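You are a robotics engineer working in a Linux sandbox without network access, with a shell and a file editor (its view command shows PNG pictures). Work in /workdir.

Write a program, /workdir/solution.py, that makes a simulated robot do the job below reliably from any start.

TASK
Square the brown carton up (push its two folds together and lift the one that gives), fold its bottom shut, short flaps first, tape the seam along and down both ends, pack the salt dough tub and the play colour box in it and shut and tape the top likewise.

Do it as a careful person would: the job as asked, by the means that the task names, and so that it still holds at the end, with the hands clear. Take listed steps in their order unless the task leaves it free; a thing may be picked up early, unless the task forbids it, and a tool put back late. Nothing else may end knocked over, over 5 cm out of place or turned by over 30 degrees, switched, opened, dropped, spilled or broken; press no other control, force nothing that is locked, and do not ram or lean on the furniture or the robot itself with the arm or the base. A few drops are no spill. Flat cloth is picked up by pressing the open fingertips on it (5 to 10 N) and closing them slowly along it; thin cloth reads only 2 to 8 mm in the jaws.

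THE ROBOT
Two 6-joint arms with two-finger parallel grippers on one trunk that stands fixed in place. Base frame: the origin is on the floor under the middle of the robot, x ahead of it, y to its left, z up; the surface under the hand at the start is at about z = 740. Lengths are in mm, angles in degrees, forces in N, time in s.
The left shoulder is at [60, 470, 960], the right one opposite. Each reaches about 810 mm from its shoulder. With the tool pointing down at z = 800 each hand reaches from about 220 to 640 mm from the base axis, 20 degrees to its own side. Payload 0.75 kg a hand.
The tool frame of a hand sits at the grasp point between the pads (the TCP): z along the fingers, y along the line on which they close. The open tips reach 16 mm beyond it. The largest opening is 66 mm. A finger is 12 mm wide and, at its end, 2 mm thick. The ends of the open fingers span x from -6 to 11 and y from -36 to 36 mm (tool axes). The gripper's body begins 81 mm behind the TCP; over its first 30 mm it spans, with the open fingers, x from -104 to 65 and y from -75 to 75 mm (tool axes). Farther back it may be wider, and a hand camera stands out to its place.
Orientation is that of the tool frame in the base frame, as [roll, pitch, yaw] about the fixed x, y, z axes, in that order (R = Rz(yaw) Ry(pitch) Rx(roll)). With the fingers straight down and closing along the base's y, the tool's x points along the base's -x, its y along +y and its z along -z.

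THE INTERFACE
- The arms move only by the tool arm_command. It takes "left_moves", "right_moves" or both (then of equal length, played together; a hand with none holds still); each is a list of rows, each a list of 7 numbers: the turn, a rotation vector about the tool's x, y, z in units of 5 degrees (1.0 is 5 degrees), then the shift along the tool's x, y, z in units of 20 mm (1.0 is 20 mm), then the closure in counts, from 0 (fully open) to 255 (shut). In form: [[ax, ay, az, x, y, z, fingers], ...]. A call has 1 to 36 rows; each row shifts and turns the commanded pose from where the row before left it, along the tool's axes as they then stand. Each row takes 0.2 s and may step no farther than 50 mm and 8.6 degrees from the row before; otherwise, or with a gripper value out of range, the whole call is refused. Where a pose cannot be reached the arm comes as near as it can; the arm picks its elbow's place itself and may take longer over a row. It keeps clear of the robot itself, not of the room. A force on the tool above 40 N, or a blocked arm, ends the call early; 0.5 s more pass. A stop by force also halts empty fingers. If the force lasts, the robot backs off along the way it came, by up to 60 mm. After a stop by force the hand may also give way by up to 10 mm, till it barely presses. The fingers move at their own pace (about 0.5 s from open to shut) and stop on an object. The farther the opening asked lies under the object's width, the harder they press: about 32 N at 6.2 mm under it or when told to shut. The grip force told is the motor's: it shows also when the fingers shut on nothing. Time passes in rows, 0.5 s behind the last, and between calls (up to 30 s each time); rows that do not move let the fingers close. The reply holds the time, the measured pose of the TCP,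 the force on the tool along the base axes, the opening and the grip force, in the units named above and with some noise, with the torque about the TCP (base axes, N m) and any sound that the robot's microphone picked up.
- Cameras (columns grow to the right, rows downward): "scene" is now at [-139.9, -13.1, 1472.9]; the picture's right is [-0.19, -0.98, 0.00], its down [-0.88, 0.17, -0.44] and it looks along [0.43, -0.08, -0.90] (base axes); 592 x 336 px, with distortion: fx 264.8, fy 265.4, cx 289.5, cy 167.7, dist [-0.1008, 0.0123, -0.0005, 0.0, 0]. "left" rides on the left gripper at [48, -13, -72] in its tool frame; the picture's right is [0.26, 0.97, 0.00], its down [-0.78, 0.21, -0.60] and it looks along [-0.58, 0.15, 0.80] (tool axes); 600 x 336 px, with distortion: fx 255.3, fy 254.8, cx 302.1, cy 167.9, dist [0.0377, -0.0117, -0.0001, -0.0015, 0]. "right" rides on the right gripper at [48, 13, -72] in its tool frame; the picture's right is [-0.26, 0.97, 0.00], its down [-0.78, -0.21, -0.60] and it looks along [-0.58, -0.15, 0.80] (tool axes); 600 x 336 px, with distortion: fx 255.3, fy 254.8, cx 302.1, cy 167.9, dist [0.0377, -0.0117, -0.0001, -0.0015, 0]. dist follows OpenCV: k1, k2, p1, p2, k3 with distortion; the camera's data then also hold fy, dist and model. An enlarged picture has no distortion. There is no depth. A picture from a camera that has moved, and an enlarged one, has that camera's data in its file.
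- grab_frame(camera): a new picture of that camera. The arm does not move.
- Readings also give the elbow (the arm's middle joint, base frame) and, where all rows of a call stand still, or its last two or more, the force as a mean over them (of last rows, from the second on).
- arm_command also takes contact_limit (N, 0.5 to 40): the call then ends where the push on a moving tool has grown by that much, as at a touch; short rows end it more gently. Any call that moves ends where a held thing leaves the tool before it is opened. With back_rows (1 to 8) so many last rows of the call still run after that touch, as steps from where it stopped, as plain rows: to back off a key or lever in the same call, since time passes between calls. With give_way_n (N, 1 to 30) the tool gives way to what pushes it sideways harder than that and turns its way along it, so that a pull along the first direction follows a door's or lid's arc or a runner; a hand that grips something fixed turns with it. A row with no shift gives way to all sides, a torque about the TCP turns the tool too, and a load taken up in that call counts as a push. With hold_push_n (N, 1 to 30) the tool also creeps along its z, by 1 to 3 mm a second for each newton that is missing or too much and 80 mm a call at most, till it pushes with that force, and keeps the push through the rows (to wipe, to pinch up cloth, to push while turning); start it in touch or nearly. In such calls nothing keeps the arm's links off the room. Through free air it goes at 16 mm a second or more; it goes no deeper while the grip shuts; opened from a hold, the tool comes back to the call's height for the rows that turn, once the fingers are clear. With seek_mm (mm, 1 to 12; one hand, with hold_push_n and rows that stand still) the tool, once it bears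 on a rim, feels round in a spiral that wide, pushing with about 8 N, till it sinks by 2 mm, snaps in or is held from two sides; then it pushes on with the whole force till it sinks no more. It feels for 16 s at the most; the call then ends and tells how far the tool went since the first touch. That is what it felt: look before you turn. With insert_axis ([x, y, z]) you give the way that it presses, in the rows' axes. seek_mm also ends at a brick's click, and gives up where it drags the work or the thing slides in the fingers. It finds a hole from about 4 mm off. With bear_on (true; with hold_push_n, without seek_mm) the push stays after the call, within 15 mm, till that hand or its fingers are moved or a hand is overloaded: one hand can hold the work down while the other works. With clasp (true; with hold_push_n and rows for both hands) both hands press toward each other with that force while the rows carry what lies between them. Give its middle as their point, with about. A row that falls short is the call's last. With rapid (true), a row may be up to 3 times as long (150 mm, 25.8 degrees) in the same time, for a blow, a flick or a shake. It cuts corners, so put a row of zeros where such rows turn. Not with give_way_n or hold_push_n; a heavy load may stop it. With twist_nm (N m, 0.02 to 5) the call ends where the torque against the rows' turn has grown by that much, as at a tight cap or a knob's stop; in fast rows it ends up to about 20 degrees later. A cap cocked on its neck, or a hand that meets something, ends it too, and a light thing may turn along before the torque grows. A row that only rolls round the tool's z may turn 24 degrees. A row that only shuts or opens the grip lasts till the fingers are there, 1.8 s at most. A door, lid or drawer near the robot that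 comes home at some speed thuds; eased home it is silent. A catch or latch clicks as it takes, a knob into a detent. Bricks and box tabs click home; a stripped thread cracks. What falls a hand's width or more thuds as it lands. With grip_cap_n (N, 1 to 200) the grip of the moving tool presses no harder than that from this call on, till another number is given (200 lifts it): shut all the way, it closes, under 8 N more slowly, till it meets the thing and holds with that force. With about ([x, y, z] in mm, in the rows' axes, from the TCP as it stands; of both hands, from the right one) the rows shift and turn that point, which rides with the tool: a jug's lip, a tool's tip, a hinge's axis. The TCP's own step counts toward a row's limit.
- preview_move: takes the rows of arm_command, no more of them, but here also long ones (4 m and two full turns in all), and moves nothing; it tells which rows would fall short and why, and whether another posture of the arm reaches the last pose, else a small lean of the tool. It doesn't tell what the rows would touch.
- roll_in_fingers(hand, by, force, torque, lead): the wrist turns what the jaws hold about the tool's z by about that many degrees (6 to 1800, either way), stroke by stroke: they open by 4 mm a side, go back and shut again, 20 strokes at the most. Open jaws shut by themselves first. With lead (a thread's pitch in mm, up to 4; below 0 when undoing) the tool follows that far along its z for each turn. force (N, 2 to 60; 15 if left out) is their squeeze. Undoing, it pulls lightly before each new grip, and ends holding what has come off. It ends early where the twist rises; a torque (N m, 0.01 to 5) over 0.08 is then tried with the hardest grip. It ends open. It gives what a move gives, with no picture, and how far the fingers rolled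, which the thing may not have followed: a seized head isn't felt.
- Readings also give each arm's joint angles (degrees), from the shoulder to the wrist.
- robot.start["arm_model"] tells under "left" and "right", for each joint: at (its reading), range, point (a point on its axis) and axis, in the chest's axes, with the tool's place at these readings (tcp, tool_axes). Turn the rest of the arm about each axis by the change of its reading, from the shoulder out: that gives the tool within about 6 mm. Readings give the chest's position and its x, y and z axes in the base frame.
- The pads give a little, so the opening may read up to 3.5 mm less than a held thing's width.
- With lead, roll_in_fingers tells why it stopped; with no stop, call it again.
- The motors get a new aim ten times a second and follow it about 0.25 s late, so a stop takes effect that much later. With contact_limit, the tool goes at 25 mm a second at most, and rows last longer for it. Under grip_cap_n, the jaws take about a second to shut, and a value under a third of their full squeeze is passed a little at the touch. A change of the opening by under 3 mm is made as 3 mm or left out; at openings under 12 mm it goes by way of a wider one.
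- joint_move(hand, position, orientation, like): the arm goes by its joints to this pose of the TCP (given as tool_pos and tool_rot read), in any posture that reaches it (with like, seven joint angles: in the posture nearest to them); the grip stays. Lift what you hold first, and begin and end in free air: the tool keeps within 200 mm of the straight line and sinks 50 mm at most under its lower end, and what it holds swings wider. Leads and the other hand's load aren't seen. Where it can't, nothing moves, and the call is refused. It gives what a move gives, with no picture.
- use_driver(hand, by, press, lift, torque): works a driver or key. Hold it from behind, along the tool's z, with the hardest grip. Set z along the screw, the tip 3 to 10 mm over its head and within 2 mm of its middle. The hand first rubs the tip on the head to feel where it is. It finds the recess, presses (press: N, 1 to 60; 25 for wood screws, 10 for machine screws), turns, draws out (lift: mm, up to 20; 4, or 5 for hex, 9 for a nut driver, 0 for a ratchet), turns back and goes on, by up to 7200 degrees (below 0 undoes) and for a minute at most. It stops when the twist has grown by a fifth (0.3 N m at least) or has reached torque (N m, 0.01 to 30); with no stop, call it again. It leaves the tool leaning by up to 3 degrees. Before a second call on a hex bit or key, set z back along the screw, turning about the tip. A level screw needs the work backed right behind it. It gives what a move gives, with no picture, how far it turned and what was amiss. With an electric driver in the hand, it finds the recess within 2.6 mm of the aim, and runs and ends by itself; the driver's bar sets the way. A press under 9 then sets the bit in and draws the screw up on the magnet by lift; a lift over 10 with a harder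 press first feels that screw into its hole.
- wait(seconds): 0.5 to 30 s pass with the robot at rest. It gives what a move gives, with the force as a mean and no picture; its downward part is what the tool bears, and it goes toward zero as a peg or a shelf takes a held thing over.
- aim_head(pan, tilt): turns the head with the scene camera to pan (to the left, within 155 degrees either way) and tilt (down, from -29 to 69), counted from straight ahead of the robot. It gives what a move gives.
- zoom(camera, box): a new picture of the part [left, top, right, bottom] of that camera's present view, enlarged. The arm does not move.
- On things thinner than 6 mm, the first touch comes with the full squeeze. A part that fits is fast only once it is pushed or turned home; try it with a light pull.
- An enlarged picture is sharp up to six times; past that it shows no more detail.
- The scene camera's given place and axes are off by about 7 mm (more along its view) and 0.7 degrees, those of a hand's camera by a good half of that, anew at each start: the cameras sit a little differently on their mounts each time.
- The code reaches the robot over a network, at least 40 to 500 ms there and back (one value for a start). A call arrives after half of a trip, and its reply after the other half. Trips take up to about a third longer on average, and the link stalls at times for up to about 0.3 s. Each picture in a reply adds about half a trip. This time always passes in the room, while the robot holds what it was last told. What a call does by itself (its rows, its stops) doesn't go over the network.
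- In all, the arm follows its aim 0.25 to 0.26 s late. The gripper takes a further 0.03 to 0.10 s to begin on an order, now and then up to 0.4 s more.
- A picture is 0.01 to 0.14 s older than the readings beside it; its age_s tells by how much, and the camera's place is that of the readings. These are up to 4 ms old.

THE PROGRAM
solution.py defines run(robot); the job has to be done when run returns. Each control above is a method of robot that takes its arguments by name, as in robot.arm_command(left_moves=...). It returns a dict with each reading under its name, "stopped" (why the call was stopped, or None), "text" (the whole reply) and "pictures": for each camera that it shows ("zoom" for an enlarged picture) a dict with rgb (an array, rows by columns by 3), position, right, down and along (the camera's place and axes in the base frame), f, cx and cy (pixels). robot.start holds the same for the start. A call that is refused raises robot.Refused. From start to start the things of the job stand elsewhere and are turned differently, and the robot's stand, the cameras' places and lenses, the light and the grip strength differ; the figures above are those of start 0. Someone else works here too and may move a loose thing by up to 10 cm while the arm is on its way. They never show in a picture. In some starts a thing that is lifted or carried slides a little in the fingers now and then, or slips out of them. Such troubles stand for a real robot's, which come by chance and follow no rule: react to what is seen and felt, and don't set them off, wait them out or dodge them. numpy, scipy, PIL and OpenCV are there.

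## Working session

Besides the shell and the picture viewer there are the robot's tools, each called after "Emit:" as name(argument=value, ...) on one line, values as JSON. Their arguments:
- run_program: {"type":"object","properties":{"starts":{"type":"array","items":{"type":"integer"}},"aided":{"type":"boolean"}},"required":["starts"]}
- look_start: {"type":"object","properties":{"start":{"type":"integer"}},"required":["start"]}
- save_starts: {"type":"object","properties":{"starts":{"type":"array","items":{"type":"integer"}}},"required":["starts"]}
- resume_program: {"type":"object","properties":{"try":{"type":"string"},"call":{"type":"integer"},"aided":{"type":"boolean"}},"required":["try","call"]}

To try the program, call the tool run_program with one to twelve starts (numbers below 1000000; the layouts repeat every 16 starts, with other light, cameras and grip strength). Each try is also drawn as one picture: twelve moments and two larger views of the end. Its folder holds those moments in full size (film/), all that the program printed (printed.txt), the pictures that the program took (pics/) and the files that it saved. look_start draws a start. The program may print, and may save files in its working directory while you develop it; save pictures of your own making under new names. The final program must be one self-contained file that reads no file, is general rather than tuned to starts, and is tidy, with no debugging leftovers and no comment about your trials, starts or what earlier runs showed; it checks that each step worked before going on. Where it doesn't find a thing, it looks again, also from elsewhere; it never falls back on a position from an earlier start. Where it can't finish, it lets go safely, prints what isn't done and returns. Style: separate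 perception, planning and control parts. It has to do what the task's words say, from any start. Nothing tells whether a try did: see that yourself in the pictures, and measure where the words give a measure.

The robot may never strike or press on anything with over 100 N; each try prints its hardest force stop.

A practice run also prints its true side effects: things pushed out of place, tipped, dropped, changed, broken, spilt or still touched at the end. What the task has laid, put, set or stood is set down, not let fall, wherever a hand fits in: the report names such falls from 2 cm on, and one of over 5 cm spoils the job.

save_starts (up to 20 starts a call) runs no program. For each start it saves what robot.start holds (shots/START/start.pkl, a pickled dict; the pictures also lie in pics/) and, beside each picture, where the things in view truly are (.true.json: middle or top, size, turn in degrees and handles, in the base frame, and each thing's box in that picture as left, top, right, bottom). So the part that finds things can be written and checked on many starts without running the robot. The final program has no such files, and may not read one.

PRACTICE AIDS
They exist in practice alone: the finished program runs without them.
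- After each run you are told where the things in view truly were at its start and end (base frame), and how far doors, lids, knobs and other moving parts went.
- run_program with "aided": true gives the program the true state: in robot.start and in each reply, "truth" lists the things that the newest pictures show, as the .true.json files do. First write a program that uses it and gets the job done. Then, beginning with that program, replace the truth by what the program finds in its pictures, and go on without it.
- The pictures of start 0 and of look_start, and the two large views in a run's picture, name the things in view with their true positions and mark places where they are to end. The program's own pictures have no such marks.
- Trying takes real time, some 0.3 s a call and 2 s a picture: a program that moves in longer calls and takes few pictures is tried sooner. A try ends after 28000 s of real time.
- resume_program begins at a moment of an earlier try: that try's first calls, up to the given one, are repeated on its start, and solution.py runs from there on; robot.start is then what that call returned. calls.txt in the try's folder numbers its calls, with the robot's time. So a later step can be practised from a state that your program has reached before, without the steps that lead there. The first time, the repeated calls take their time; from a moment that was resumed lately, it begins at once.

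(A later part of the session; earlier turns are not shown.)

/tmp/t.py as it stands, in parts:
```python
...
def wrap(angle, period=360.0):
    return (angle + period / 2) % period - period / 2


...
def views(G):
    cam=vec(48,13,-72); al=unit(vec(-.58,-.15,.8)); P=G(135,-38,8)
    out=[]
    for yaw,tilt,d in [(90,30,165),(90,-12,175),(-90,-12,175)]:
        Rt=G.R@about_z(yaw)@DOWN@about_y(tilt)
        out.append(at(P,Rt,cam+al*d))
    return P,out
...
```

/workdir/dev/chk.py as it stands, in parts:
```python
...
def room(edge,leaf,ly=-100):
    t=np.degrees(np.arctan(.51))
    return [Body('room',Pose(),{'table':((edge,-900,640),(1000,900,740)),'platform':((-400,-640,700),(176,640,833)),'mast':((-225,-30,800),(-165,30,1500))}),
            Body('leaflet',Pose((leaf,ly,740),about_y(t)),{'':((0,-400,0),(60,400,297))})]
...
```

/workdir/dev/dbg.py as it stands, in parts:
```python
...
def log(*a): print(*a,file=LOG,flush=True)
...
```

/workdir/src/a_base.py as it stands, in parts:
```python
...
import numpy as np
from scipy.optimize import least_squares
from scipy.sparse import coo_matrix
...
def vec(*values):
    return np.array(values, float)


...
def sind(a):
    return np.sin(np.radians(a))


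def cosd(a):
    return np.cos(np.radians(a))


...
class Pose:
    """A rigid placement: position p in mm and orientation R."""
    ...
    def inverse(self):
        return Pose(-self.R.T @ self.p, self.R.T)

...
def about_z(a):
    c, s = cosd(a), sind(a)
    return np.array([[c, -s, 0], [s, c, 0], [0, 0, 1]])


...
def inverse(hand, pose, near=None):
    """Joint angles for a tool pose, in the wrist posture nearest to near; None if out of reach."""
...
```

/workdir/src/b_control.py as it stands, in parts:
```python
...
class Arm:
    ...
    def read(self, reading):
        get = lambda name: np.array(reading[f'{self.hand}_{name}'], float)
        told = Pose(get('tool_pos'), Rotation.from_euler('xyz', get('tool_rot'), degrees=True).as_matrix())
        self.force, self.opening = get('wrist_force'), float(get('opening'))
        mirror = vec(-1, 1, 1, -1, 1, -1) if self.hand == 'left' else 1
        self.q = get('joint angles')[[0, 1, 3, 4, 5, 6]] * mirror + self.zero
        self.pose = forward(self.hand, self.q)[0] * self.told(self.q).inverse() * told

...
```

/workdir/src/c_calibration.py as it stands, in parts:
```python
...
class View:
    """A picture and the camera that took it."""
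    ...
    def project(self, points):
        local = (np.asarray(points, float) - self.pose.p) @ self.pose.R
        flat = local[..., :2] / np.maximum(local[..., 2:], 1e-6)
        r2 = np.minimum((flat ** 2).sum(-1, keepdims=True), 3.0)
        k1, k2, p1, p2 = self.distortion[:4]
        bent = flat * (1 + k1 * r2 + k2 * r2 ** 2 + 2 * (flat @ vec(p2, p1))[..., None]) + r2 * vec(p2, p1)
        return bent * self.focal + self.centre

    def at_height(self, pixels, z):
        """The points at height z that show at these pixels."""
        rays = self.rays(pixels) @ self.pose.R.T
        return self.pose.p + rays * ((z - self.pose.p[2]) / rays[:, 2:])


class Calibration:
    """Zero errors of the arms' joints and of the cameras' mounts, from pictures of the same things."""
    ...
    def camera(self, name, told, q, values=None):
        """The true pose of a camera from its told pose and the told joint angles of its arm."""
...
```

View /workdir/view/m.png

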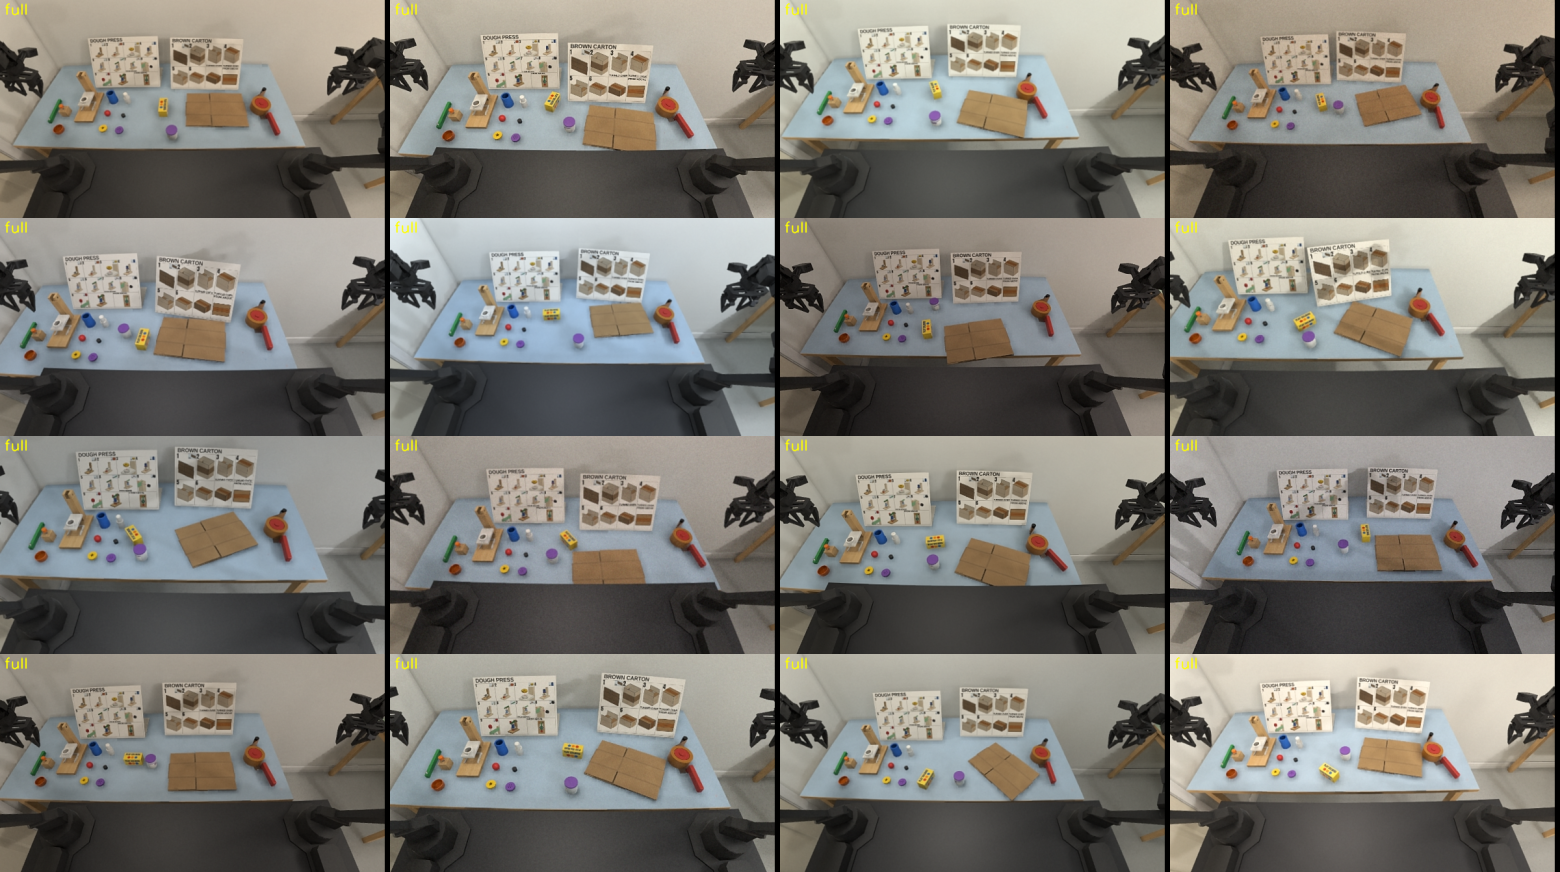

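```bash
cd /workdir; sed -i 's/^from scipy.optimize import least_squares/from scipy.optimize import least_squares, minimize/' src/a_base.py
cat > src/d_things.py <<'E'


# ======================================================================== the things' shapes

TABLE = 740.0
LENGTH, WIDTH, HEIGHT, FLAP, BOARD = 200.0, 140.0, 96.0, 70.0, 3.5
TUB_RADIUS, TUB_HEIGHT, BOX_SIZE = 28.0, 63.0, vec(95, 45, 50)
ROLLER, ROLLER_RADIUS = vec(141.5, -50.5, 0), 12.0


def block(low, high):
    return np.array([[x, y, z] for x in (low[0], high[0]) for y in (low[1], high[1]) for z in (low[2], high[2])], float)


def cylinder(x, y, radius, low, high):
    return np.array([[x + radius * cosd(a), y + radius * sind(a), z] for a in range(0, 360, 15) for z in (low, high)])


def placed(pose, solids):
    return [solid @ pose.R.T + pose.p for solid in solids]


def upright(x, y, yaw=0.0, z=TABLE):
    return Pose((x, y, z), about_z(yaw))


def heading(pose):
    return np.degrees(np.arctan2(pose.R[1, 0], pose.R[0, 0]))


TUB_LID = [cylinder(0, 0, TUB_RADIUS, TUB_HEIGHT - 8, TUB_HEIGHT)]
TUB = [cylinder(0, 0, TUB_RADIUS, 0, TUB_HEIGHT)]
BOX = [block(BOX_SIZE * (-0.5, -0.5, 0), BOX_SIZE * (0.5, 0.5, 1))]
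FLAT_CARTON = [block((-119, -241, 0), (119, 101, 9))]
GUN_RED = [block((-154, -29, -16), (-31, -7, 16)), cylinder(35, 10, 37, 22, 25)]
GUN_ROLL = [cylinder(35, 10, 54, -24, 24)]
GUN = GUN_RED + GUN_ROLL + [block((80, -63, -29), (154, -20, 25))]
GUN_HEIGHT = 29.0
E
cat > src/e_sight.py <<'E'


# ======================================================================== perception: colours and outlines

PALETTE = {'table': (0, 0), 'grey': (0.13, -0.08), 'card': (0.36, -0.47), 'roll': (0.56, -0.92),
           'yellow': (0.27, -1.2), 'red': (1.2, -0.25), 'purple': (0.52, 0.57)}


def tint(rgb):
    """Red and blue against green, and brightness, all as logarithms."""
    light = np.log(np.asarray(rgb, np.float32) + 4)
    return np.stack([light[..., 0] - light[..., 1], light[..., 2] - light[..., 1], light.max(-1)], -1)


def table_tint(views):
    """The tint of the table top, which is the bluest of what fills much of it."""
    grid = np.stack(np.meshgrid(np.arange(290, 500, 6), np.arange(-450, 450, 6), TABLE), -1).reshape(-1, 3)
    samples = []
    for view in views:
        pixels = view.project(grid).round().astype(int)
        pixels = pixels[(pixels >= 0).all(1) & (pixels < view.size).all(1)]
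        samples.append(tint(cv2.blur(view.rgb, (3, 3))[pixels[:, 1], pixels[:, 0]]))
    samples = np.vstack(samples)
    samples = samples[samples[:, 2] > np.percentile(samples[:, 2], 90) - 0.45]
    blueness = samples[:, 1] - samples[:, 0]
    return np.median(samples[blueness > np.percentile(blueness, 85) - 0.1], axis=0)


class Evidence:
    """For each pixel of a view, how far it speaks for (1) or against (-1) a thing of some colours being there."""

    def __init__(self, view, table, colours, neutral=()):
        seen = tint(cv2.GaussianBlur(view.rgb.astype(np.float32), (0, 0), 0.8)) - table
        distance = {name: np.hypot(seen[..., 0] - u, seen[..., 1] - v) for name, (u, v) in PALETTE.items()}
        nearest = lambda names: np.min([distance[name] for name in names], axis=0)
        own, other = nearest(colours), nearest([name for name in PALETTE if name not in colours])
        self.view, self.weights = view, np.clip(2 * (other - own) / (other + own), -1, 1)
        self.weights[(seen[..., 2] < -0.55) & (nearest(('grey', 'table')) < np.minimum(own, 0.25))] = 0
        if neutral:
            self.weights[nearest(neutral) <= np.minimum(own, other)] = 0

    def outline(self, solids):
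        """The weights round the solids' outline, and a mask of the outline within them."""
        corners = [self.view.project(solid) for solid in solids]
        low = np.clip(np.floor(np.vstack(corners).min(0)), 0, self.view.size - 1).astype(int)
        high = np.clip(np.ceil(np.vstack(corners).max(0)), 0, self.view.size - 1).astype(int) + 1
        window = self.weights[low[1]:high[1], low[0]:high[0]]
        mask = np.zeros(window.shape, np.uint8)
        for points in corners:
            hull = cv2.convexHull(np.clip((points - low) * 16, -1e5, 1e5).round().astype(np.int32))
            cv2.fillConvexPoly(mask, hull, 1, cv2.LINE_8, 4)
        return window, mask.view(bool)

    def score(self, solids):
        window, mask = self.outline(solids)
        return float(window[mask].sum())

    def share(self, solids):
        """The shares of the solids' outline that speak for and against them."""
        window, mask = self.outline(solids)
        inside = window[mask] if mask.any() else np.zeros(1)
        return float((inside > 0.2).mean()), float((inside < -0.2).mean())

    def ignore(self, solids):
        window, mask = self.outline(solids)
        window[mask] = 0

    def blobs(self, z, least_area):
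        """Where the patches of the colour lie, if they are at height z and as large as that (in mm2)."""
        count, _, stats, centres = cv2.connectedComponentsWithStats((self.weights > 0.3).astype(np.uint8))
        places = self.view.at_height(centres[1:], z) if count > 1 else np.zeros((0, 3))
        areas = stats[1:, cv2.CC_STAT_AREA] * (np.linalg.norm(places - self.view.pose.p, axis=1) / self.view.focal[0]) ** 2
        return places[areas > least_area]


def best_fit(score, starts, steps, rounds=2):
    """The values near the best of the starts that score the highest."""
    values, steps = np.array(max(starts, key=score), float), np.asarray(steps, float)
    for size in 0.4 ** np.arange(rounds):
        simplex = np.vstack([np.zeros(len(steps)), np.eye(len(steps))]) * size
        values = values + steps * minimize(
            lambda change: -score(values + steps * change), simplex[0], method='Nelder-Mead',
            options=dict(initial_simplex=simplex - size / 3, xatol=0.02, fatol=1e9, adaptive=len(steps) > 3)).x
    return values
E
cat > dev/offline.py <<'E'
import pickle,sys,time,glob,os
for f in ('a_base','c_calibration','d_things','e_sight'): exec(open(f'/workdir/src/{f}.py').read())
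np.set_printoptions(precision=1,suppress=True,linewidth=220)
DS=sorted(glob.glob('/workdir/runs/07[12]_*'),key=lambda d:int(d.split('start')[1]))
def load(d,name='cal'):
    out=pickle.load(open(d+'/views.pkl','rb')); extra,T=pickle.load(open(d+'/extra.pkl','rb')); c=Calibration(); c.values=np.load(d+f'/{name}.npy')
    V={'full':[],'scene':[],'left':[],'right':[]}
    for n,rd,pic,tr in out+[('scene',None,p,None) for p in extra.values()]:
        v=View(pic); v.pose=c.camera('scene' if n=='full' else n,v.pose,None if rd is None else inverse(n,Pose(rd[0],rd[1]),rd[2])); V[n].append(v)
    return V,T,c
def flat_truth(T):
    if 'brown carton' in T: t=T['brown carton']; return vec(*t['centre'][:2],t['yaw']+90)
    t=T['brown carton inside']; a=t['yaw']+90; return vec(*(vec(*t['top'][:2])+42*vec(cosd(a),sind(a))),a)
def draw(v,solids,img=None,col=(0,255,0)):
    img=v.rgb[:,:,::-1].copy() if img is None else img
    for s in solids: cv2.polylines(img,[cv2.convexHull((v.project(s)*16).round().astype(np.int32))],True,col,1,cv2.LINE_AA,4)
    return img
def sheet(imgs,cols,scale=1,out='/workdir/view/m.png'):
    imgs=[cv2.resize(i,(int(600*scale),int(336*scale)),interpolation=cv2.INTER_AREA) for i in imgs]
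    while len(imgs)%cols: imgs.append(imgs[0]*0)
    cv2.imwrite(out,np.vstack([np.hstack(imgs[i:i+cols]) for i in range(0,len(imgs),cols)]))
E
cat > dev/cal_eval2.py <<'E'
exec(open('/workdir/dev/offline.py').read())
from multiprocessing import Pool
def one(d):
    cv2.setNumThreads(1)
    V,T,c=load(d,sys.argv[1] if len(sys.argv)>1 else 'cal'); s=d[-7:]; ft=flat_truth(T); b=T['play colour box']
    for cam in ('scene','left','right'):
        tab=table_tint(V['full' if cam=='scene' else cam]); E=[Evidence(v,tab,['card']) for v in V[cam]]
        n=3 if cam=='scene' else 4
        m=lambda x:placed(upright(*x[:3],TABLE+(x[3] if n==4 else 0)),FLAT_CARTON)
        x=best_fit(lambda x:sum(e.score(m(x)) for e in E),[np.r_[ft,0][:n]],[5,5,2,5][:n]); s+=f' | {cam[0]} {x-np.r_[ft,0][:n]}'
        if cam!='right':
            E=[Evidence(v,tab,['purple']) for v in V[cam]]; t=np.r_[T['salt dough tub']['centre'][:2],0][:n-1]
            m=lambda x:placed(upright(*x[:2],0,TABLE+(x[2] if n==4 else 0)),TUB_LID)
            x=best_fit(lambda x:sum(e.score(m(x)) for e in E),[t],[5,5,5][:n-1]); s+=f' {x-t}'
    return s
if __name__=='__main__':
    with Pool(2) as p:
        for s in p.imap(one,DS): print(s,flush=True)
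E
time OMP_NUM_THREADS=1 OPENBLAS_NUM_THREADS=1 python3 dev/cal_eval2.py; python3 -c "
import json
for n in ('full','tub'): j=json.load(open('/workdir/runs/072_start12/'+n+'.json')); print({k:j[k] for k in j if k in('right','along','f','cx','cy')})"
```

```text
_start0 | s [-5.8 -2.5  0.5] [-5.2  0.1] | l [-6.9 -5.6  0.3 -0.4] [-6.5  0.2  1.1] | r [-5.3 -4.6  1.1 -3.5]
_start1 | s [-12.8  -2.    1.1] [-8.4 -1.7] | l [ -3.3 -12.    2.8 -15.1] [-5.  -2.2 -5.1] | r [-9.3 -3.7  0.4 -8.1]
_start2 | s [4.  2.9 1. ] [1.6 5.3] | l [ 3.3 -0.8  0.6 -1.2] [ 0.4  3.9 -1. ] | r [ 3.9  1.5  0.9 -2.7]
_start3 | s [-1.8 -4.  -0.3] [-0.4 -3.7] | l [  2.1  -9.8   0.9 -10.6] [ 3.  -3.8 -7.3] | r [ 2.  -4.2 -0.3 -9.9]
_start4 | s [-7.9  2.4  0.9] [-14.1   4.2] | l [-5.9  0.5  1.2 -6.4] [-12.2   6.5  -2. ] | r [-6.6  7.5  2.5 -9.5]
_start5 | s [3.5 0.2 1.4] [0.9 1.6] | l [ 1.7 -5.9  1.2 -0.2] [-1.2  0.4  1.5] | r [ 2.3 -2.6  1.1 -1.4]
_start6 | s [-2.2 -0.5  1.1] [1.5 2.1] | l [ 1.9 -3.4  0.9 -4.8] [ 5.3  2.3 -4.5] | r [ 1.2  1.5  1.7 -5.4]
_start7 | s [ 0.7 -7.9 -0.7] [ 3.5 -5.2] | l [  2.3 -11.7  -0.2  -4.3] [ 2.  -5.8  1.9] | r [ 1.1 -7.2 -0.6 -3.2]
_start8 | s [ 7.   2.8 -0.4] [ 7.6 -1.4] | l [12.3 -5.6 -0.1 -5.8] [ 6.9 -2.3 -2.4] | r [12.3 -0.4  0.2 -7. ]
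_start9 | s [-11.8  -0.7   1.3] [-7.4 -0.8] | l [ -0.8 -13.9   4.9 -21.8] [-6.4 -0.9 -4.3] | r [-7.8 -1.9  0.8 -6.2]
start10 | s [ 2.6 -7.1 -0. ] [ 3.8 -6.2] | l [ 2.1 -9.5  0.3 -4.5] [ 5.  -4.7  0.1] | r [ 1.6 -6.2 -0.2 -6.2]
start11 | s [-3.5  1.   1.1] [-0.2  0.6] | l [-4.8 -4.1  1.  -1.7] [ 0.3 -0.6 -3.9] | r [ 0.5 -3.2  1.  -6.3]
start12 | s [ 3.9 -2.4  0.3] [ 5.7 -3.4] | l [ 5.9 -6.9 -0.  -3.4] [ 6.6 -3.  -1.6] | r [ 4.5  2.7  0.9 -4.5]
start13 | s [-2.1 -4.1  0.2] [-0.2 -1.1] | l [-2.3 -8.9 -0.3 -3. ] [-1.2 -1.  -0.3] | r [-2.3 -6.4  0.5 -3.5]
start14 | s [-2.3 -0.6 -0.2] [-0.1  0.5] | l [-0.2 -5.8  0.  -5.5] [ 0.7 -0.3 -2.4] | r [-0.8 -2.3  0.6 -5.7]
start15 | s [-4.6 -1.3  0.1] [-2.6  0.7] | l [-2.4 -6.   0.2 -5.4] [-0.5 -0.3 -4. ] | r [-1.  -4.2  0.4 -6.1]
{'right': [-0.0013, -1.0, 0.0], 'along': [0.6144, -0.0008, -0.789], 'f': 269.0, 'cx': 289.5, 'cy': 167.7}
{'right': [-0.0012, -1.0, 0.0], 'along': [0.6144, -0.0007, -0.789], 'f': 1553.1, 'cx': 633.4, 'cy': 179.9}
real	0m8.891s
user	0m16.931s
sys	0m0.279s
```

```bash
cd /workdir
for r in 030 032 034; do d=$(ls -d runs/${r}_*); echo == $d; head -2 $d/calls.txt | cut -c1-150; cut -c1-150 $d/log.txt | sed 's/ [a-z]*f=-\?0//g' | head -42; done
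```

```text
== runs/030_start12
1 1.2 s joint_move
2 2.8 s joint_move
   T s0 ([403.0, 5.0, 742.0], -90.0, 0) bw=178 lw=2
   9.8 tub l [441.3 197.7 780.8] err [-0.7  1.7 -1.2] [ 0.   0.1 -0. ] F [ 1.8 -1.4  5.6] op 52.6
  12.2 carry l [298.7 340.5 796. ] err [-1.3  0.5 -1. ] [-0.   0.2  0.4] F [ 5.4 -4.1 -4.8] op 52.6
  23.3 touch l [403.8 118.2 738.7] err [ 0.1 -0.1  0.1] [ 0.2 -0.1 -0.2] F [-0.6  0.7  1.8] op 0.0
  23.3 touch r [ 401.8 -250.   737.3] err [0. 0. 0.] [0. 0. 0.] F [ 0.3 -0.8  0.9] op 0.0
  24.7 in l [408.2 111.1 738.7] err [ 5.2  7.1 -0. ] [0.2 0.1 0.8] F [-6.4  9.   7.8] op 0.0
  24.7 in r [ 406.3 -231.7  742.6] err [3.3 3.3 2.3] [ 0.3 -0.6  0.4] F [-7.  -4.9  2.6] op 0.0
   T in ([403.0, 7.0, 742.0], -90.0, 0) bw=178 lw=2
  25.8 push l [407.4 108.8 738.4] err [ 4.4  4.8 -0.3] [ 0.2 -0.1  0.6] F [-3.4 16.4  7.2] op 0.0
  25.8 push r [ 405.8 -229.5  742.9] err [2.8 5.5 2.6] [ 0.2 -0.7  1.1] F [ -6.4 -14.5   3. ] op 0.0
   T push ([403.0, 9.0, 742.0], -90.0, 0) bw=178 lw=2
  26.9 th6 r [ 406.7 -227.   751.6] err [3.7 2.1 1.6] [-0.2 -0.9  1. ] F [  0.8 -13.   -5.4] op 0.0
   T t6 ([401.0, 11.0, 744.0], -89.0, 1) bw=178 lw=2
  27.8 th10 r [ 407.4 -226.2  761.4] err [4.4 1.8 1.8] [-0.1 -1.1  0.9] F [  0.  -12.4  -5.4] op 0.0
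   T t10 ([400.0, 12.0, 747.0], -89.0, 3) bw=178 lw=2
  28.9 th15 r [ 406.8 -224.9  773. ] err [3.8 0.7 1.4] [ 0.1 -0.7  0.7] F [ -0.4 -11.2  -5.2] op 0.0
   T t15 ([399.0, 12.0, 751.0], -89.0, 5) bw=178 lw=2
  30.0 th22 r [ 408.8 -223.1  789.4] err [ 5.8 -2.5  1.6] [-0.1 -0.6  0.5] F [  0.6 -10.6  -4.9] op 0.0
   T t22 ([399.0, 13.0, 756.0], -88.0, 8) bw=178 lw=2
  31.1 th30 r [ 410.8 -219.6  806.6] err [ 7.8 -7.1  1.3] [-0.5 -1.  -0.3] F [ 0.1 -9.3 -4.5] op 0.0
   T t30 ([400.0, 14.0, 761.0], -88.0, 11) bw=178 lw=2
  32.5 th45 r [ 416.9 -206.9  836.5] err [ 13.9 -16.    2.2] [-0.6 -1.1 -1.2] F [  1.5 -12.9  -3. ] op 0.0
   T t45 ([404.0, 22.0, 769.0], -88.0, 16) bw=178 lw=2
  34.0 th60 r [ 406.4 -163.2  857.6] err [ 3.4 -0.7  1. ] [-0.2 -0.8  0.4] F [-7.5 -9.8  1. ] op 0.0
   T t60 ([402.0, 20.0, 745.0], -90.0, 2) bw=127 lw=53 rw=53
  35.5 th75 r [ 404.6 -127.2  873. ] err [1.6 1.9 2.4] [ 0.1 -0.6  0.4] F [-7.6 -9.1 -0.2] op 0.0
   T t75 ([402.0, 19.0, 743.0], -91.0, 1) bw=110 lw=70 rw=70
  36.9 th86 r [ 405.  -100.8  878.3] err [2.  2.  3.2] [ 0.2 -0.8  0.3] F [ -7.3 -10.4   1. ] op 0.0
   T t86 ([402.0, 19.0, 743.0], -91.0, 1) bw=98 lw=82 rw=82
   T rel ([397.0, 12.0, 742.0], -90.0, 0) bw=151 lw=29 rw=29
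   T end ([397.0, 12.0, 742.0], -90.0, 0) bw=151 lw=29 rw=29
== runs/032_start12
1 1.2 s joint_move
2 2.8 s joint_move
   T s0 ([401.0, 18.0, 743.0], -91.0, 0) bw=98 lw=82 rw=82
contact [404.6 -96.2 888.5] corner [ 398.9 -105.   885.6]
  40.0 lean r [408.1 -72.5 890.5] err [ 3.5 -3.2  0.8] [ 0.   0.1 -0.4] F [-2.9 -9.2 11.8] op 0.0
   T a ([400.0, 17.0, 743.0], -91.0, 1) bw=88 lw=92 rw=92
   T b ([400.0, 17.0, 742.0], -91.0, 0) bw=88 lw=92 rw=92
  44.5 th105 r [407.5 -41.  886.6] err [ 2.8 -0.6  1.5] [ 0.3  0.1 -0.6] F [-3.2 -7.8 10.2] op 0.0
   T t105 ([400.0, 17.0, 742.0], -91.0, 0) bw=75 lw=105 rw=105
  46.4 th120 r [399.2  -3.7 864.6] err [-5.4  3.  -6.5] [-0.3  0.7  0.1] F [-3.9 -5.1  5.1] op 0.0
   T t120 ([393.0, 8.0, 742.0], -91.0, 0) bw=53 lw=127 rw=127
  48.0 th135 r [399.1  17.6 833.7] err [ -5.5  -4.7 -15.2] [-1.8  1.8  0.1] F [-10.6 -14.2   2.5] op 0.0
   T t135 ([394.0, 64.0, 742.0], -91.0, 0) bw=59 lw=121 rw=121
  49.7 th150 r [398.   38.  802.4] err [ -6.6  -6.5 -17.5] [-1.8  1.8  0.1] F [1.8 1.5 3.3] op 0.0
   T t150 ([397.0, 146.0, 742.0], -92.0, 0) bw=91 lw=89 rw=89
  51.5 th160 r [400.7  55.6 794.9] err [-3.9  0.7 -2.9] [-0.2  0.8  0. ] F [ -7.5 -10.8  10.3] op 0.0
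   T t160 ([398.0, 148.0, 742.0], -93.0, 0) bw=83 lw=97 rw=97
   T w ([399.0, 148.0, 742.0], -93.0, 0) bw=83 lw=97 rw=97
   T rel ([399.0, 153.0, 742.0], -93.0, 0) bw=111 lw=69 rw=69
   T end ([399.0, 153.0, 742.0], -93.0, 0) bw=111 lw=69 rw=69
   T end ([399.0, 153.0, 742.0], -93.0, 0) bw=111 lw=69 rw=69
== runs/034_start12
1 1.2 s joint_move
2 2.8 s joint_move
   T s0 ([400.0, 17.0, 742.0], -91.0, 0) bw=75 lw=105 rw=105
  50.2 touch l [408.8  30.5 878.3] err [0. 0. 0.] [0. 0. 0.] F [-1.   2.2  0.5] op 0.0
   T a ([400.0, 17.0, 742.0], -91.0, 0) bw=75 lw=105 rw=105
   T t120 ([399.0, 16.0, 742.0], -91.0, 0) bw=60 lw=120 rw=120
   T t135 ([399.0, 16.0, 742.0], -91.0, 0) bw=45 lw=135 rw=135
   T t141 ([399.0, 16.0, 742.0], -91.0, 0) bw=45 lw=135 rw=135
   0.0 th141 l [415.5  96.  843.1] err [14.  -4.8 11.9] [-2.6 -1.7  1.8] F [ 0.8 -2.5 14.8] op 0.0
   T w ([399.0, 16.0, 742.0], -91.0, 0) bw=45 lw=135 rw=135
   T rel5 ([399.0, 16.0, 742.0], -90.0, 0) bw=89 lw=91 rw=91
   T end ([399.0, 16.0, 742.0], -90.0, 0) bw=89 lw=91 rw=91
   T t120 ([399.0, 16.0, 742.0], -90.0, 0) bw=59 lw=121 rw=121
   T t135 ([399.0, 16.0, 742.0], -90.0, 0) bw=45 lw=135 rw=135
   T t141 ([399.0, 16.0, 742.0], -90.0, 0) bw=45 lw=135 rw=135
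   0.0 th141 l [410.1  91.6 843. ] err [11.1 -8.2 11.8] [-2.5 -1.6  1.3] F [ 1.6 -4.8 15.1] op 0.0
   T w ([400.0, 17.0, 742.0], -90.0, 0) bw=45 lw=135 rw=135
   T rel30 ([400.0, 17.0, 742.0], -90.0, 0) bw=87 lw=93 rw=93
   T end ([400.0, 17.0, 742.0], -90.0, 0) bw=87 lw=93 rw=93
   T t120 ([400.0, 17.0, 742.0], -90.0, 0) bw=60 lw=120 rw=120
   T t135 ([400.0, 17.0, 742.0], -90.0, 0) bw=45 lw=135 rw=135
   T t141 ([400.0, 17.0, 742.0], -90.0, 0) bw=45 lw=135 rw=135
   0.0 th141 l [412.4  95.5 843. ] err [12.4 -5.3 11.8] [-2.4 -1.6  1.6] F [ 1.3 -3.7 14.7] op 0.0
   T w ([400.0, 18.0, 742.0], -90.0, 0) bw=45 lw=135 rw=135
   T rel60 ([400.0, 18.0, 742.0], -90.0, 0) bw=87 lw=93 rw=93
   T end ([400.0, 18.0, 742.0], -90.0, 0) bw=87 lw=93 rw=93
   T end ([400.0, 18.0, 742.0], -90.0, 0) bw=87 lw=93 rw=93
```

```bash
cd /workdir; python3 - <<'E'
import re
s=open('src/d_things.py').read()
i=s.index('TUB_LID =')
s=s[:i]+'''class Thing:
    """A thing that lies on the table: its body, and the coloured parts that it is known by."""

    def __init__(self, name, body, colours, marks, anchor, symmetry, printed=False):
        self.name, self.body, self.colours, self.marks = name, body, colours, marks or body
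        self.anchor, self.symmetry, self.printed = vec(*anchor), symmetry, printed


TUB = Thing('salt dough tub', [cylinder(0, 0, TUB_RADIUS, 0, TUB_HEIGHT)], ['purple'],
            [cylinder(0, 0, TUB_RADIUS, TUB_HEIGHT - 9, TUB_HEIGHT)], (0, 0, 60), None)
BOX = Thing('play colour box', [block(BOX_SIZE * (-0.5, -0.5, 0), BOX_SIZE * (0.5, 0.5, 1))], ['yellow'],
            None, (0, 0, 28), 180, printed=True)
FLAT_CARTON = Thing('brown carton', [block((-118, -240, 3), (118, 100, 9))], ['card'], None, (0, -70, 6), 180)
GUN_MIDDLE = 29.0
GUN_RED = [block((-154, -29, -16), (-31, -7, 16)), cylinder(35, 10, 37, 22, 25)]
GUN_ROLL = [cylinder(35, 10, 54, -24, 24)]
GUN_NOSE = [block((80, -63, -29), (154, -20, 25))]
GUN = Thing('tape gun', placed(Pose(GUN_MIDDLE * Z), GUN_RED + GUN_ROLL + GUN_NOSE), ['red'],
            placed(Pose(GUN_MIDDLE * Z), GUN_RED), (-93, -18, 33), 360)
'''
open('src/d_things.py','w').write(s)
s=open('src/e_sight.py').read()
s=s.replace('''    def ignore(self, solids):''','''    def fill_print(self, size):
        """Take no notice of specks of other colours, up to this size in mm."""
        distance = np.linalg.norm(self.view.at_height(self.view.size / 2, TABLE) - self.view.pose.p)
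        width = 2 * int(size * self.view.focal[0] / np.clip(distance, 250, 1000) / 2) + 3
        self.weights = cv2.morphologyEx(self.weights, cv2.MORPH_CLOSE,
                                        cv2.getStructuringElement(cv2.MORPH_ELLIPSE, (width, width)))

    def ignore(self, solids):''')
s+='''

def locate(thing, view, table, near=None):
    """Where a thing stands on the table, to judge by one view; None if it does not show there."""
    evidence = Evidence(view, table, thing.colours)
    if thing.printed:
        evidence.fill_print(14)
    turns = thing.symmetry is not None
    marks = lambda values: placed(upright(*values), thing.marks)
    if near is None:
        starts = [(*(place - about_z(yaw) @ thing.anchor)[:2], yaw)[:2 + turns]
                  for place in evidence.blobs(TABLE + thing.anchor[2], 1000) if 150 < place[0] < 750
                  for yaw in (np.arange(-0.5, 0.5, 1 / 24) * thing.symmetry if turns else [0])]
    else:
        starts = [(*near.p[:2], heading(near))[:2 + turns]]
    if not starts:
        return None
    values = best_fit(lambda values: evidence.score(marks(values)), starts, [12, 12, 8][:2 + turns], rounds=3)
    shown, against = evidence.share(marks(values))
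    return upright(*values) if shown > 0.45 and against < 0.2 else None


class TableMap:
    """Where the table top is bare, but for the job's own things."""

    CELL, CORNER, SHAPE = 4.0, vec(160, -760), (160, 350)

    def __init__(self, view, table, own_solids):
        evidence = Evidence(view, table, ['table'])
        own = np.zeros(evidence.weights.shape, np.uint8)
        for solid in own_solids:
            cv2.fillConvexPoly(own, cv2.convexHull(view.project(solid).round().astype(np.int32)), 1)
        bare = (evidence.weights > 0) | (cv2.dilate(own, np.ones((7, 7), np.uint8)) > 0)
        self.points = np.concatenate([np.moveaxis(np.indices(self.SHAPE), 0, -1) * self.CELL + self.CORNER,
                                      np.full((*self.SHAPE, 1), TABLE)], -1)
        pixels = view.project(self.points).astype(np.float32)
        taken = (cv2.remap(bare.astype(np.float32), pixels[..., 0], pixels[..., 1], cv2.INTER_LINEAR) < 0.5)
        self.taken = cv2.morphologyEx(taken.astype(np.uint8), cv2.MORPH_OPEN, np.ones((3, 3), np.uint8)) > 0
        self.room = cv2.distanceTransform((~self.taken).astype(np.uint8), cv2.DIST_L2, 5) * self.CELL
        x, y = self.points[:, 0, 0], self.points[0, :, 1]
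        self.edge = np.percentile(x[np.argmin(self.taken[:, abs(y) < 300], axis=0)], 70)
        deep = np.lib.stride_tricks.sliding_window_view(np.pad(self.taken, ((0, 30), (0, 0)), constant_values=True), 30, 0)
        wide = cv2.morphologyEx((deep.all(-1)[:len(x)] & (x[:, None] > 440)).astype(np.uint8), cv2.MORPH_OPEN,
                                np.ones((1, 40), np.uint8))
        self.back_line = np.where(wide.any(0), x[np.argmax(wide, axis=0)], x[-1])

    def cells(self, points):
        index = np.round((np.asarray(points)[..., :2] - self.CORNER) / self.CELL).astype(int)
        return tuple(np.moveaxis(np.clip(index, 0, np.array(self.SHAPE) - 1), -1, 0))

    def room_at(self, points):
        """How far these points lie from anything that stands on the table."""
        return self.room[self.cells(points)]

    def back(self, low, high):
        """The nearest x at which the leaflets begin between two values of y."""
        first, last = self.cells([(0, low), (0, high)])[1]
        return float(self.back_line[first:last + 1].min())
'''
open('src/e_sight.py','w').write(s)
E
cat > dev/test_find.py <<'E'
exec(open('/workdir/dev/offline.py').read())
imgs=[];maps=[]
for d in DS:
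    V,T,c=load(d); full=V['full'][0]; tab=table_tint([full]); s=d[-7:]; t0=time.time(); own=[]; img=None
    for th,n in ((TUB,'salt dough tub'),(BOX,'play colour box'),(GUN,'red tape gun'),(FLAT_CARTON,None)):
        P=locate(th,full,tab)
        if P is None: s+=' NONE'; continue
        own+=placed(P,th.body)
        zs=[v for v in V['scene'] if all(((u>0)&(u<v.size)).all() for u in [v.project(np.vstack(placed(P,th.marks)))])]
        if zs:
            v=max(zs,key=lambda v:v.focal[0]); P2=locate(th,v,tab,P)
            if P2 is None: s+=' none2'
            else: P=P2
            if th in(GUN,BOX) and len(imgs)<8: imgs.append(draw(v,placed(P,th.marks+(GUN.body[2:] if th is GUN else []))))
        tr=flat_truth(T) if n is None else vec(*T[n]['centre'][:2],T[n]['yaw']) if n in T else None
        if tr is not None: e=vec(*P.p[:2],heading(P))-tr; e[2]=wrap(e[2],th.symmetry) if th.symmetry else 0; s+=f' {e}'
    M=TableMap(full,tab,own); print(s,'edge',M.edge,'back',M.back(-250,100),M.back(-200,0),'%.1fs'%(time.time()-t0))
    m=np.dstack([~M.taken*200]*3).astype(np.uint8); m[((M.back_line-160)/4).astype(int).clip(0,159),np.arange(350)]=(0,0,255); maps.append(m[::-1,::-1])
sheet(imgs,4,.64,'/workdir/view/a.png'); a=cv2.imread('/workdir/view/a.png'); b=np.vstack([np.hstack(maps[i:i+4]) for i in range(0,16,4)])
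cv2.imwrite('/workdir/view/m.png',np.vstack([a,cv2.resize(b,(a.shape[1],700),interpolation=cv2.INTER_AREA)]))
E
python3 dev/test_find.py
```

```text
_start0 NONE NONE NONE [-7.7 -1.5  1.1] edge 232.0 back 628.0 628.0 0.2s
_start1 NONE NONE NONE [-9.4 -0.2  0.4] edge 216.0 back 496.0 496.0 0.2s
_start2 NONE NONE NONE [2.8 4.2 1.4] edge 292.0 back 720.0 720.0 0.2s
_start3 NONE NONE NONE [-4.1 -2.9  0.1] edge 236.0 back 672.0 672.0 0.2s
_start4 NONE NONE NONE [-9.3  5.7  1.6] edge 216.0 back 532.0 532.0 0.2s
_start5 NONE NONE [ 8.7 -0.3 -1.3] [1.5 0.6 2.1] edge 240.0 back 680.0 680.0 0.2s
_start6 NONE NONE NONE [-0.9  0.6  1. ] edge 288.0 back 664.0 664.0 0.2s
_start7 [ 5.1 -5.3  0. ] NONE [-0.4 -5.4 -3.6] [-1.1 -5.9  0.1] edge 288.0 back 632.0 664.0 0.2s
_start8 [ 8.1 -0.7  0. ] NONE [10.   3.5 -2. ] [5.5 0.7 0.4] edge 296.0 back 736.0 736.0 0.2s
_start9 NONE NONE NONE [-11.1   1.3   1.7] edge 212.0 back 548.0 548.0 0.2s
start10 NONE NONE [ 3.6 -3.3 -2.5] [ 1.3 -5.8  0.9] edge 224.0 back 624.0 624.0 0.2s
start11 NONE NONE [ 4.1  3.9 -2. ] [-2.3  2.2  1. ] edge 236.0 back 676.0 680.0 0.2s
start12 NONE NONE NONE [ 4.7 -0.9  0.4] edge 244.0 back 680.0 680.0 0.2s
start13 [ 0.5 -0.7  0. ] NONE [ 2.5 -2.9 -3.1] [-3.2 -2.3  0.8] edge 236.0 back 672.0 676.0 0.2s
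start14 NONE NONE NONE [ 6.1  1.4 -1.4] edge 236.0 back 696.0 696.0 0.1s
start15 NONE NONE NONE [-6.5 -0.3  0.8] edge 284.0 back 700.0 704.0 0.2s
```

View /workdir/view/m.png

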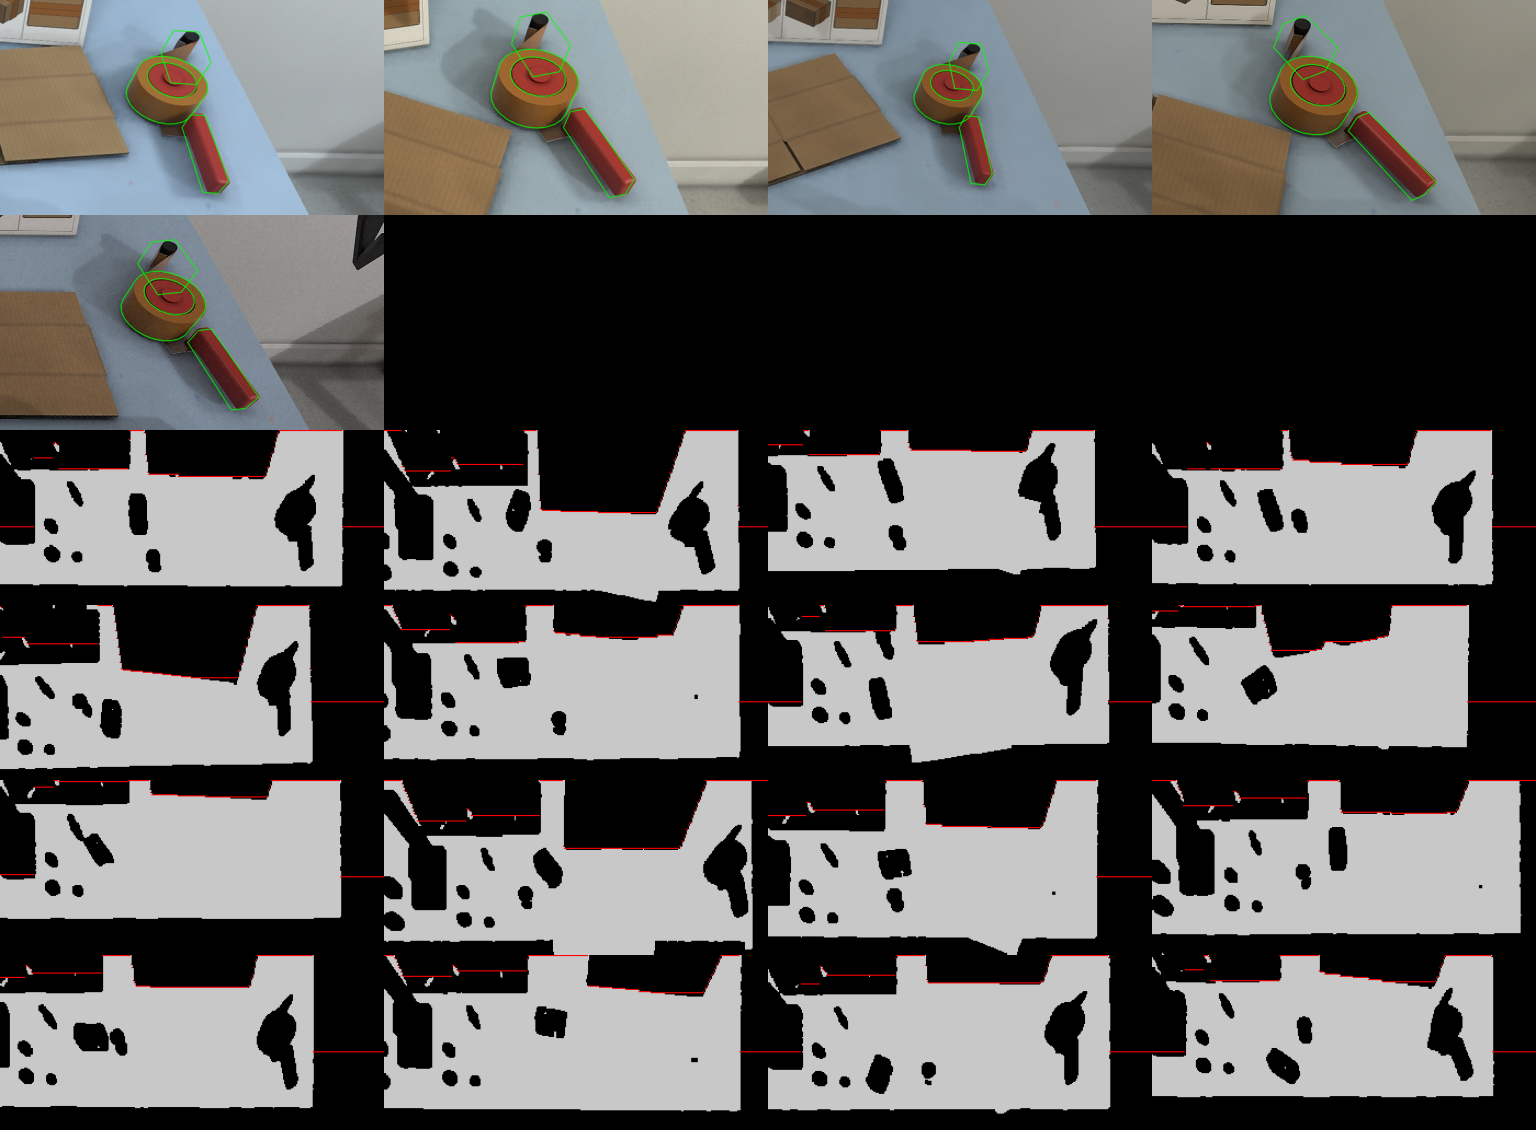

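```bash
cd /workdir; cat > dev/fit_gun.py <<'E'
exec(open('/workdir/dev/offline.py').read())
D=[]
for d in DS:
    V,T,c=load(d); tab=table_tint(V['full'])
    if 'red tape gun' not in T: continue
    g=T['red tape gun']; P=upright(*g['centre'][:2],g['yaw'],769)
    zs=[v for v in V['scene'] if all(((u>0)&(u<v.size)).all() for u in [v.project(np.vstack(placed(P,GUN_RED)))])]
    if zs: v=max(zs,key=lambda v:v.focal[0]); D.append([P,Evidence(v,tab,['red']),Evidence(v,tab,['red','roll'],),v])
def model(m):
    h=placed(Pose((-93,-18,0),about_z(m[0])),[block((-m[1],-m[2],-m[3]),(m[1],m[2],m[3]))])
    return h+[cylinder(m[4],m[5],m[6],m[7]-2,m[7])], h+[cylinder(m[4],m[5],m[8],-m[9],m[7])]
m=vec(0,61,11,16,35,10,37,25,54,24)
sc=lambda P,e,f,m:e.score(placed(P,model(m)[0]))+f.score(placed(P,model(m)[1]))
for it in range(4):
    for x in D:
        s=best_fit(lambda s:sc(x[0]+vec(*s,0),x[1],x[2],m),[(0,0)],[6,6]); x[0]=x[0]+vec(*s,0)
    m=best_fit(lambda m:sum(sc(*x[:3],m) for x in D),[m],[2,3,2,2,3,3,3,3,3,3]); print(m)
sheet([draw(x[3],placed(x[0],model(m)[0]+model(m)[1]+[cylinder(*ROLLER[:2],12,-26,26)])) for x in D[:4]],2,1.25)
E
python3 dev/fit_gun.py
```

```text
[  0.5  61.3   9.5  16.8  30.5   8.1  35.4  28.7  50.6 -20.6]
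[  0.5  61.2   9.4  16.8  30.4   7.6  35.5  28.   50.6 -20.4]
[  0.3  61.6   9.6  16.4  30.    7.5  35.6  27.8  50.6 -20.3]
[  0.4  61.4   9.2  16.9  29.9   7.6  35.6  27.9  50.7 -20.4]
```

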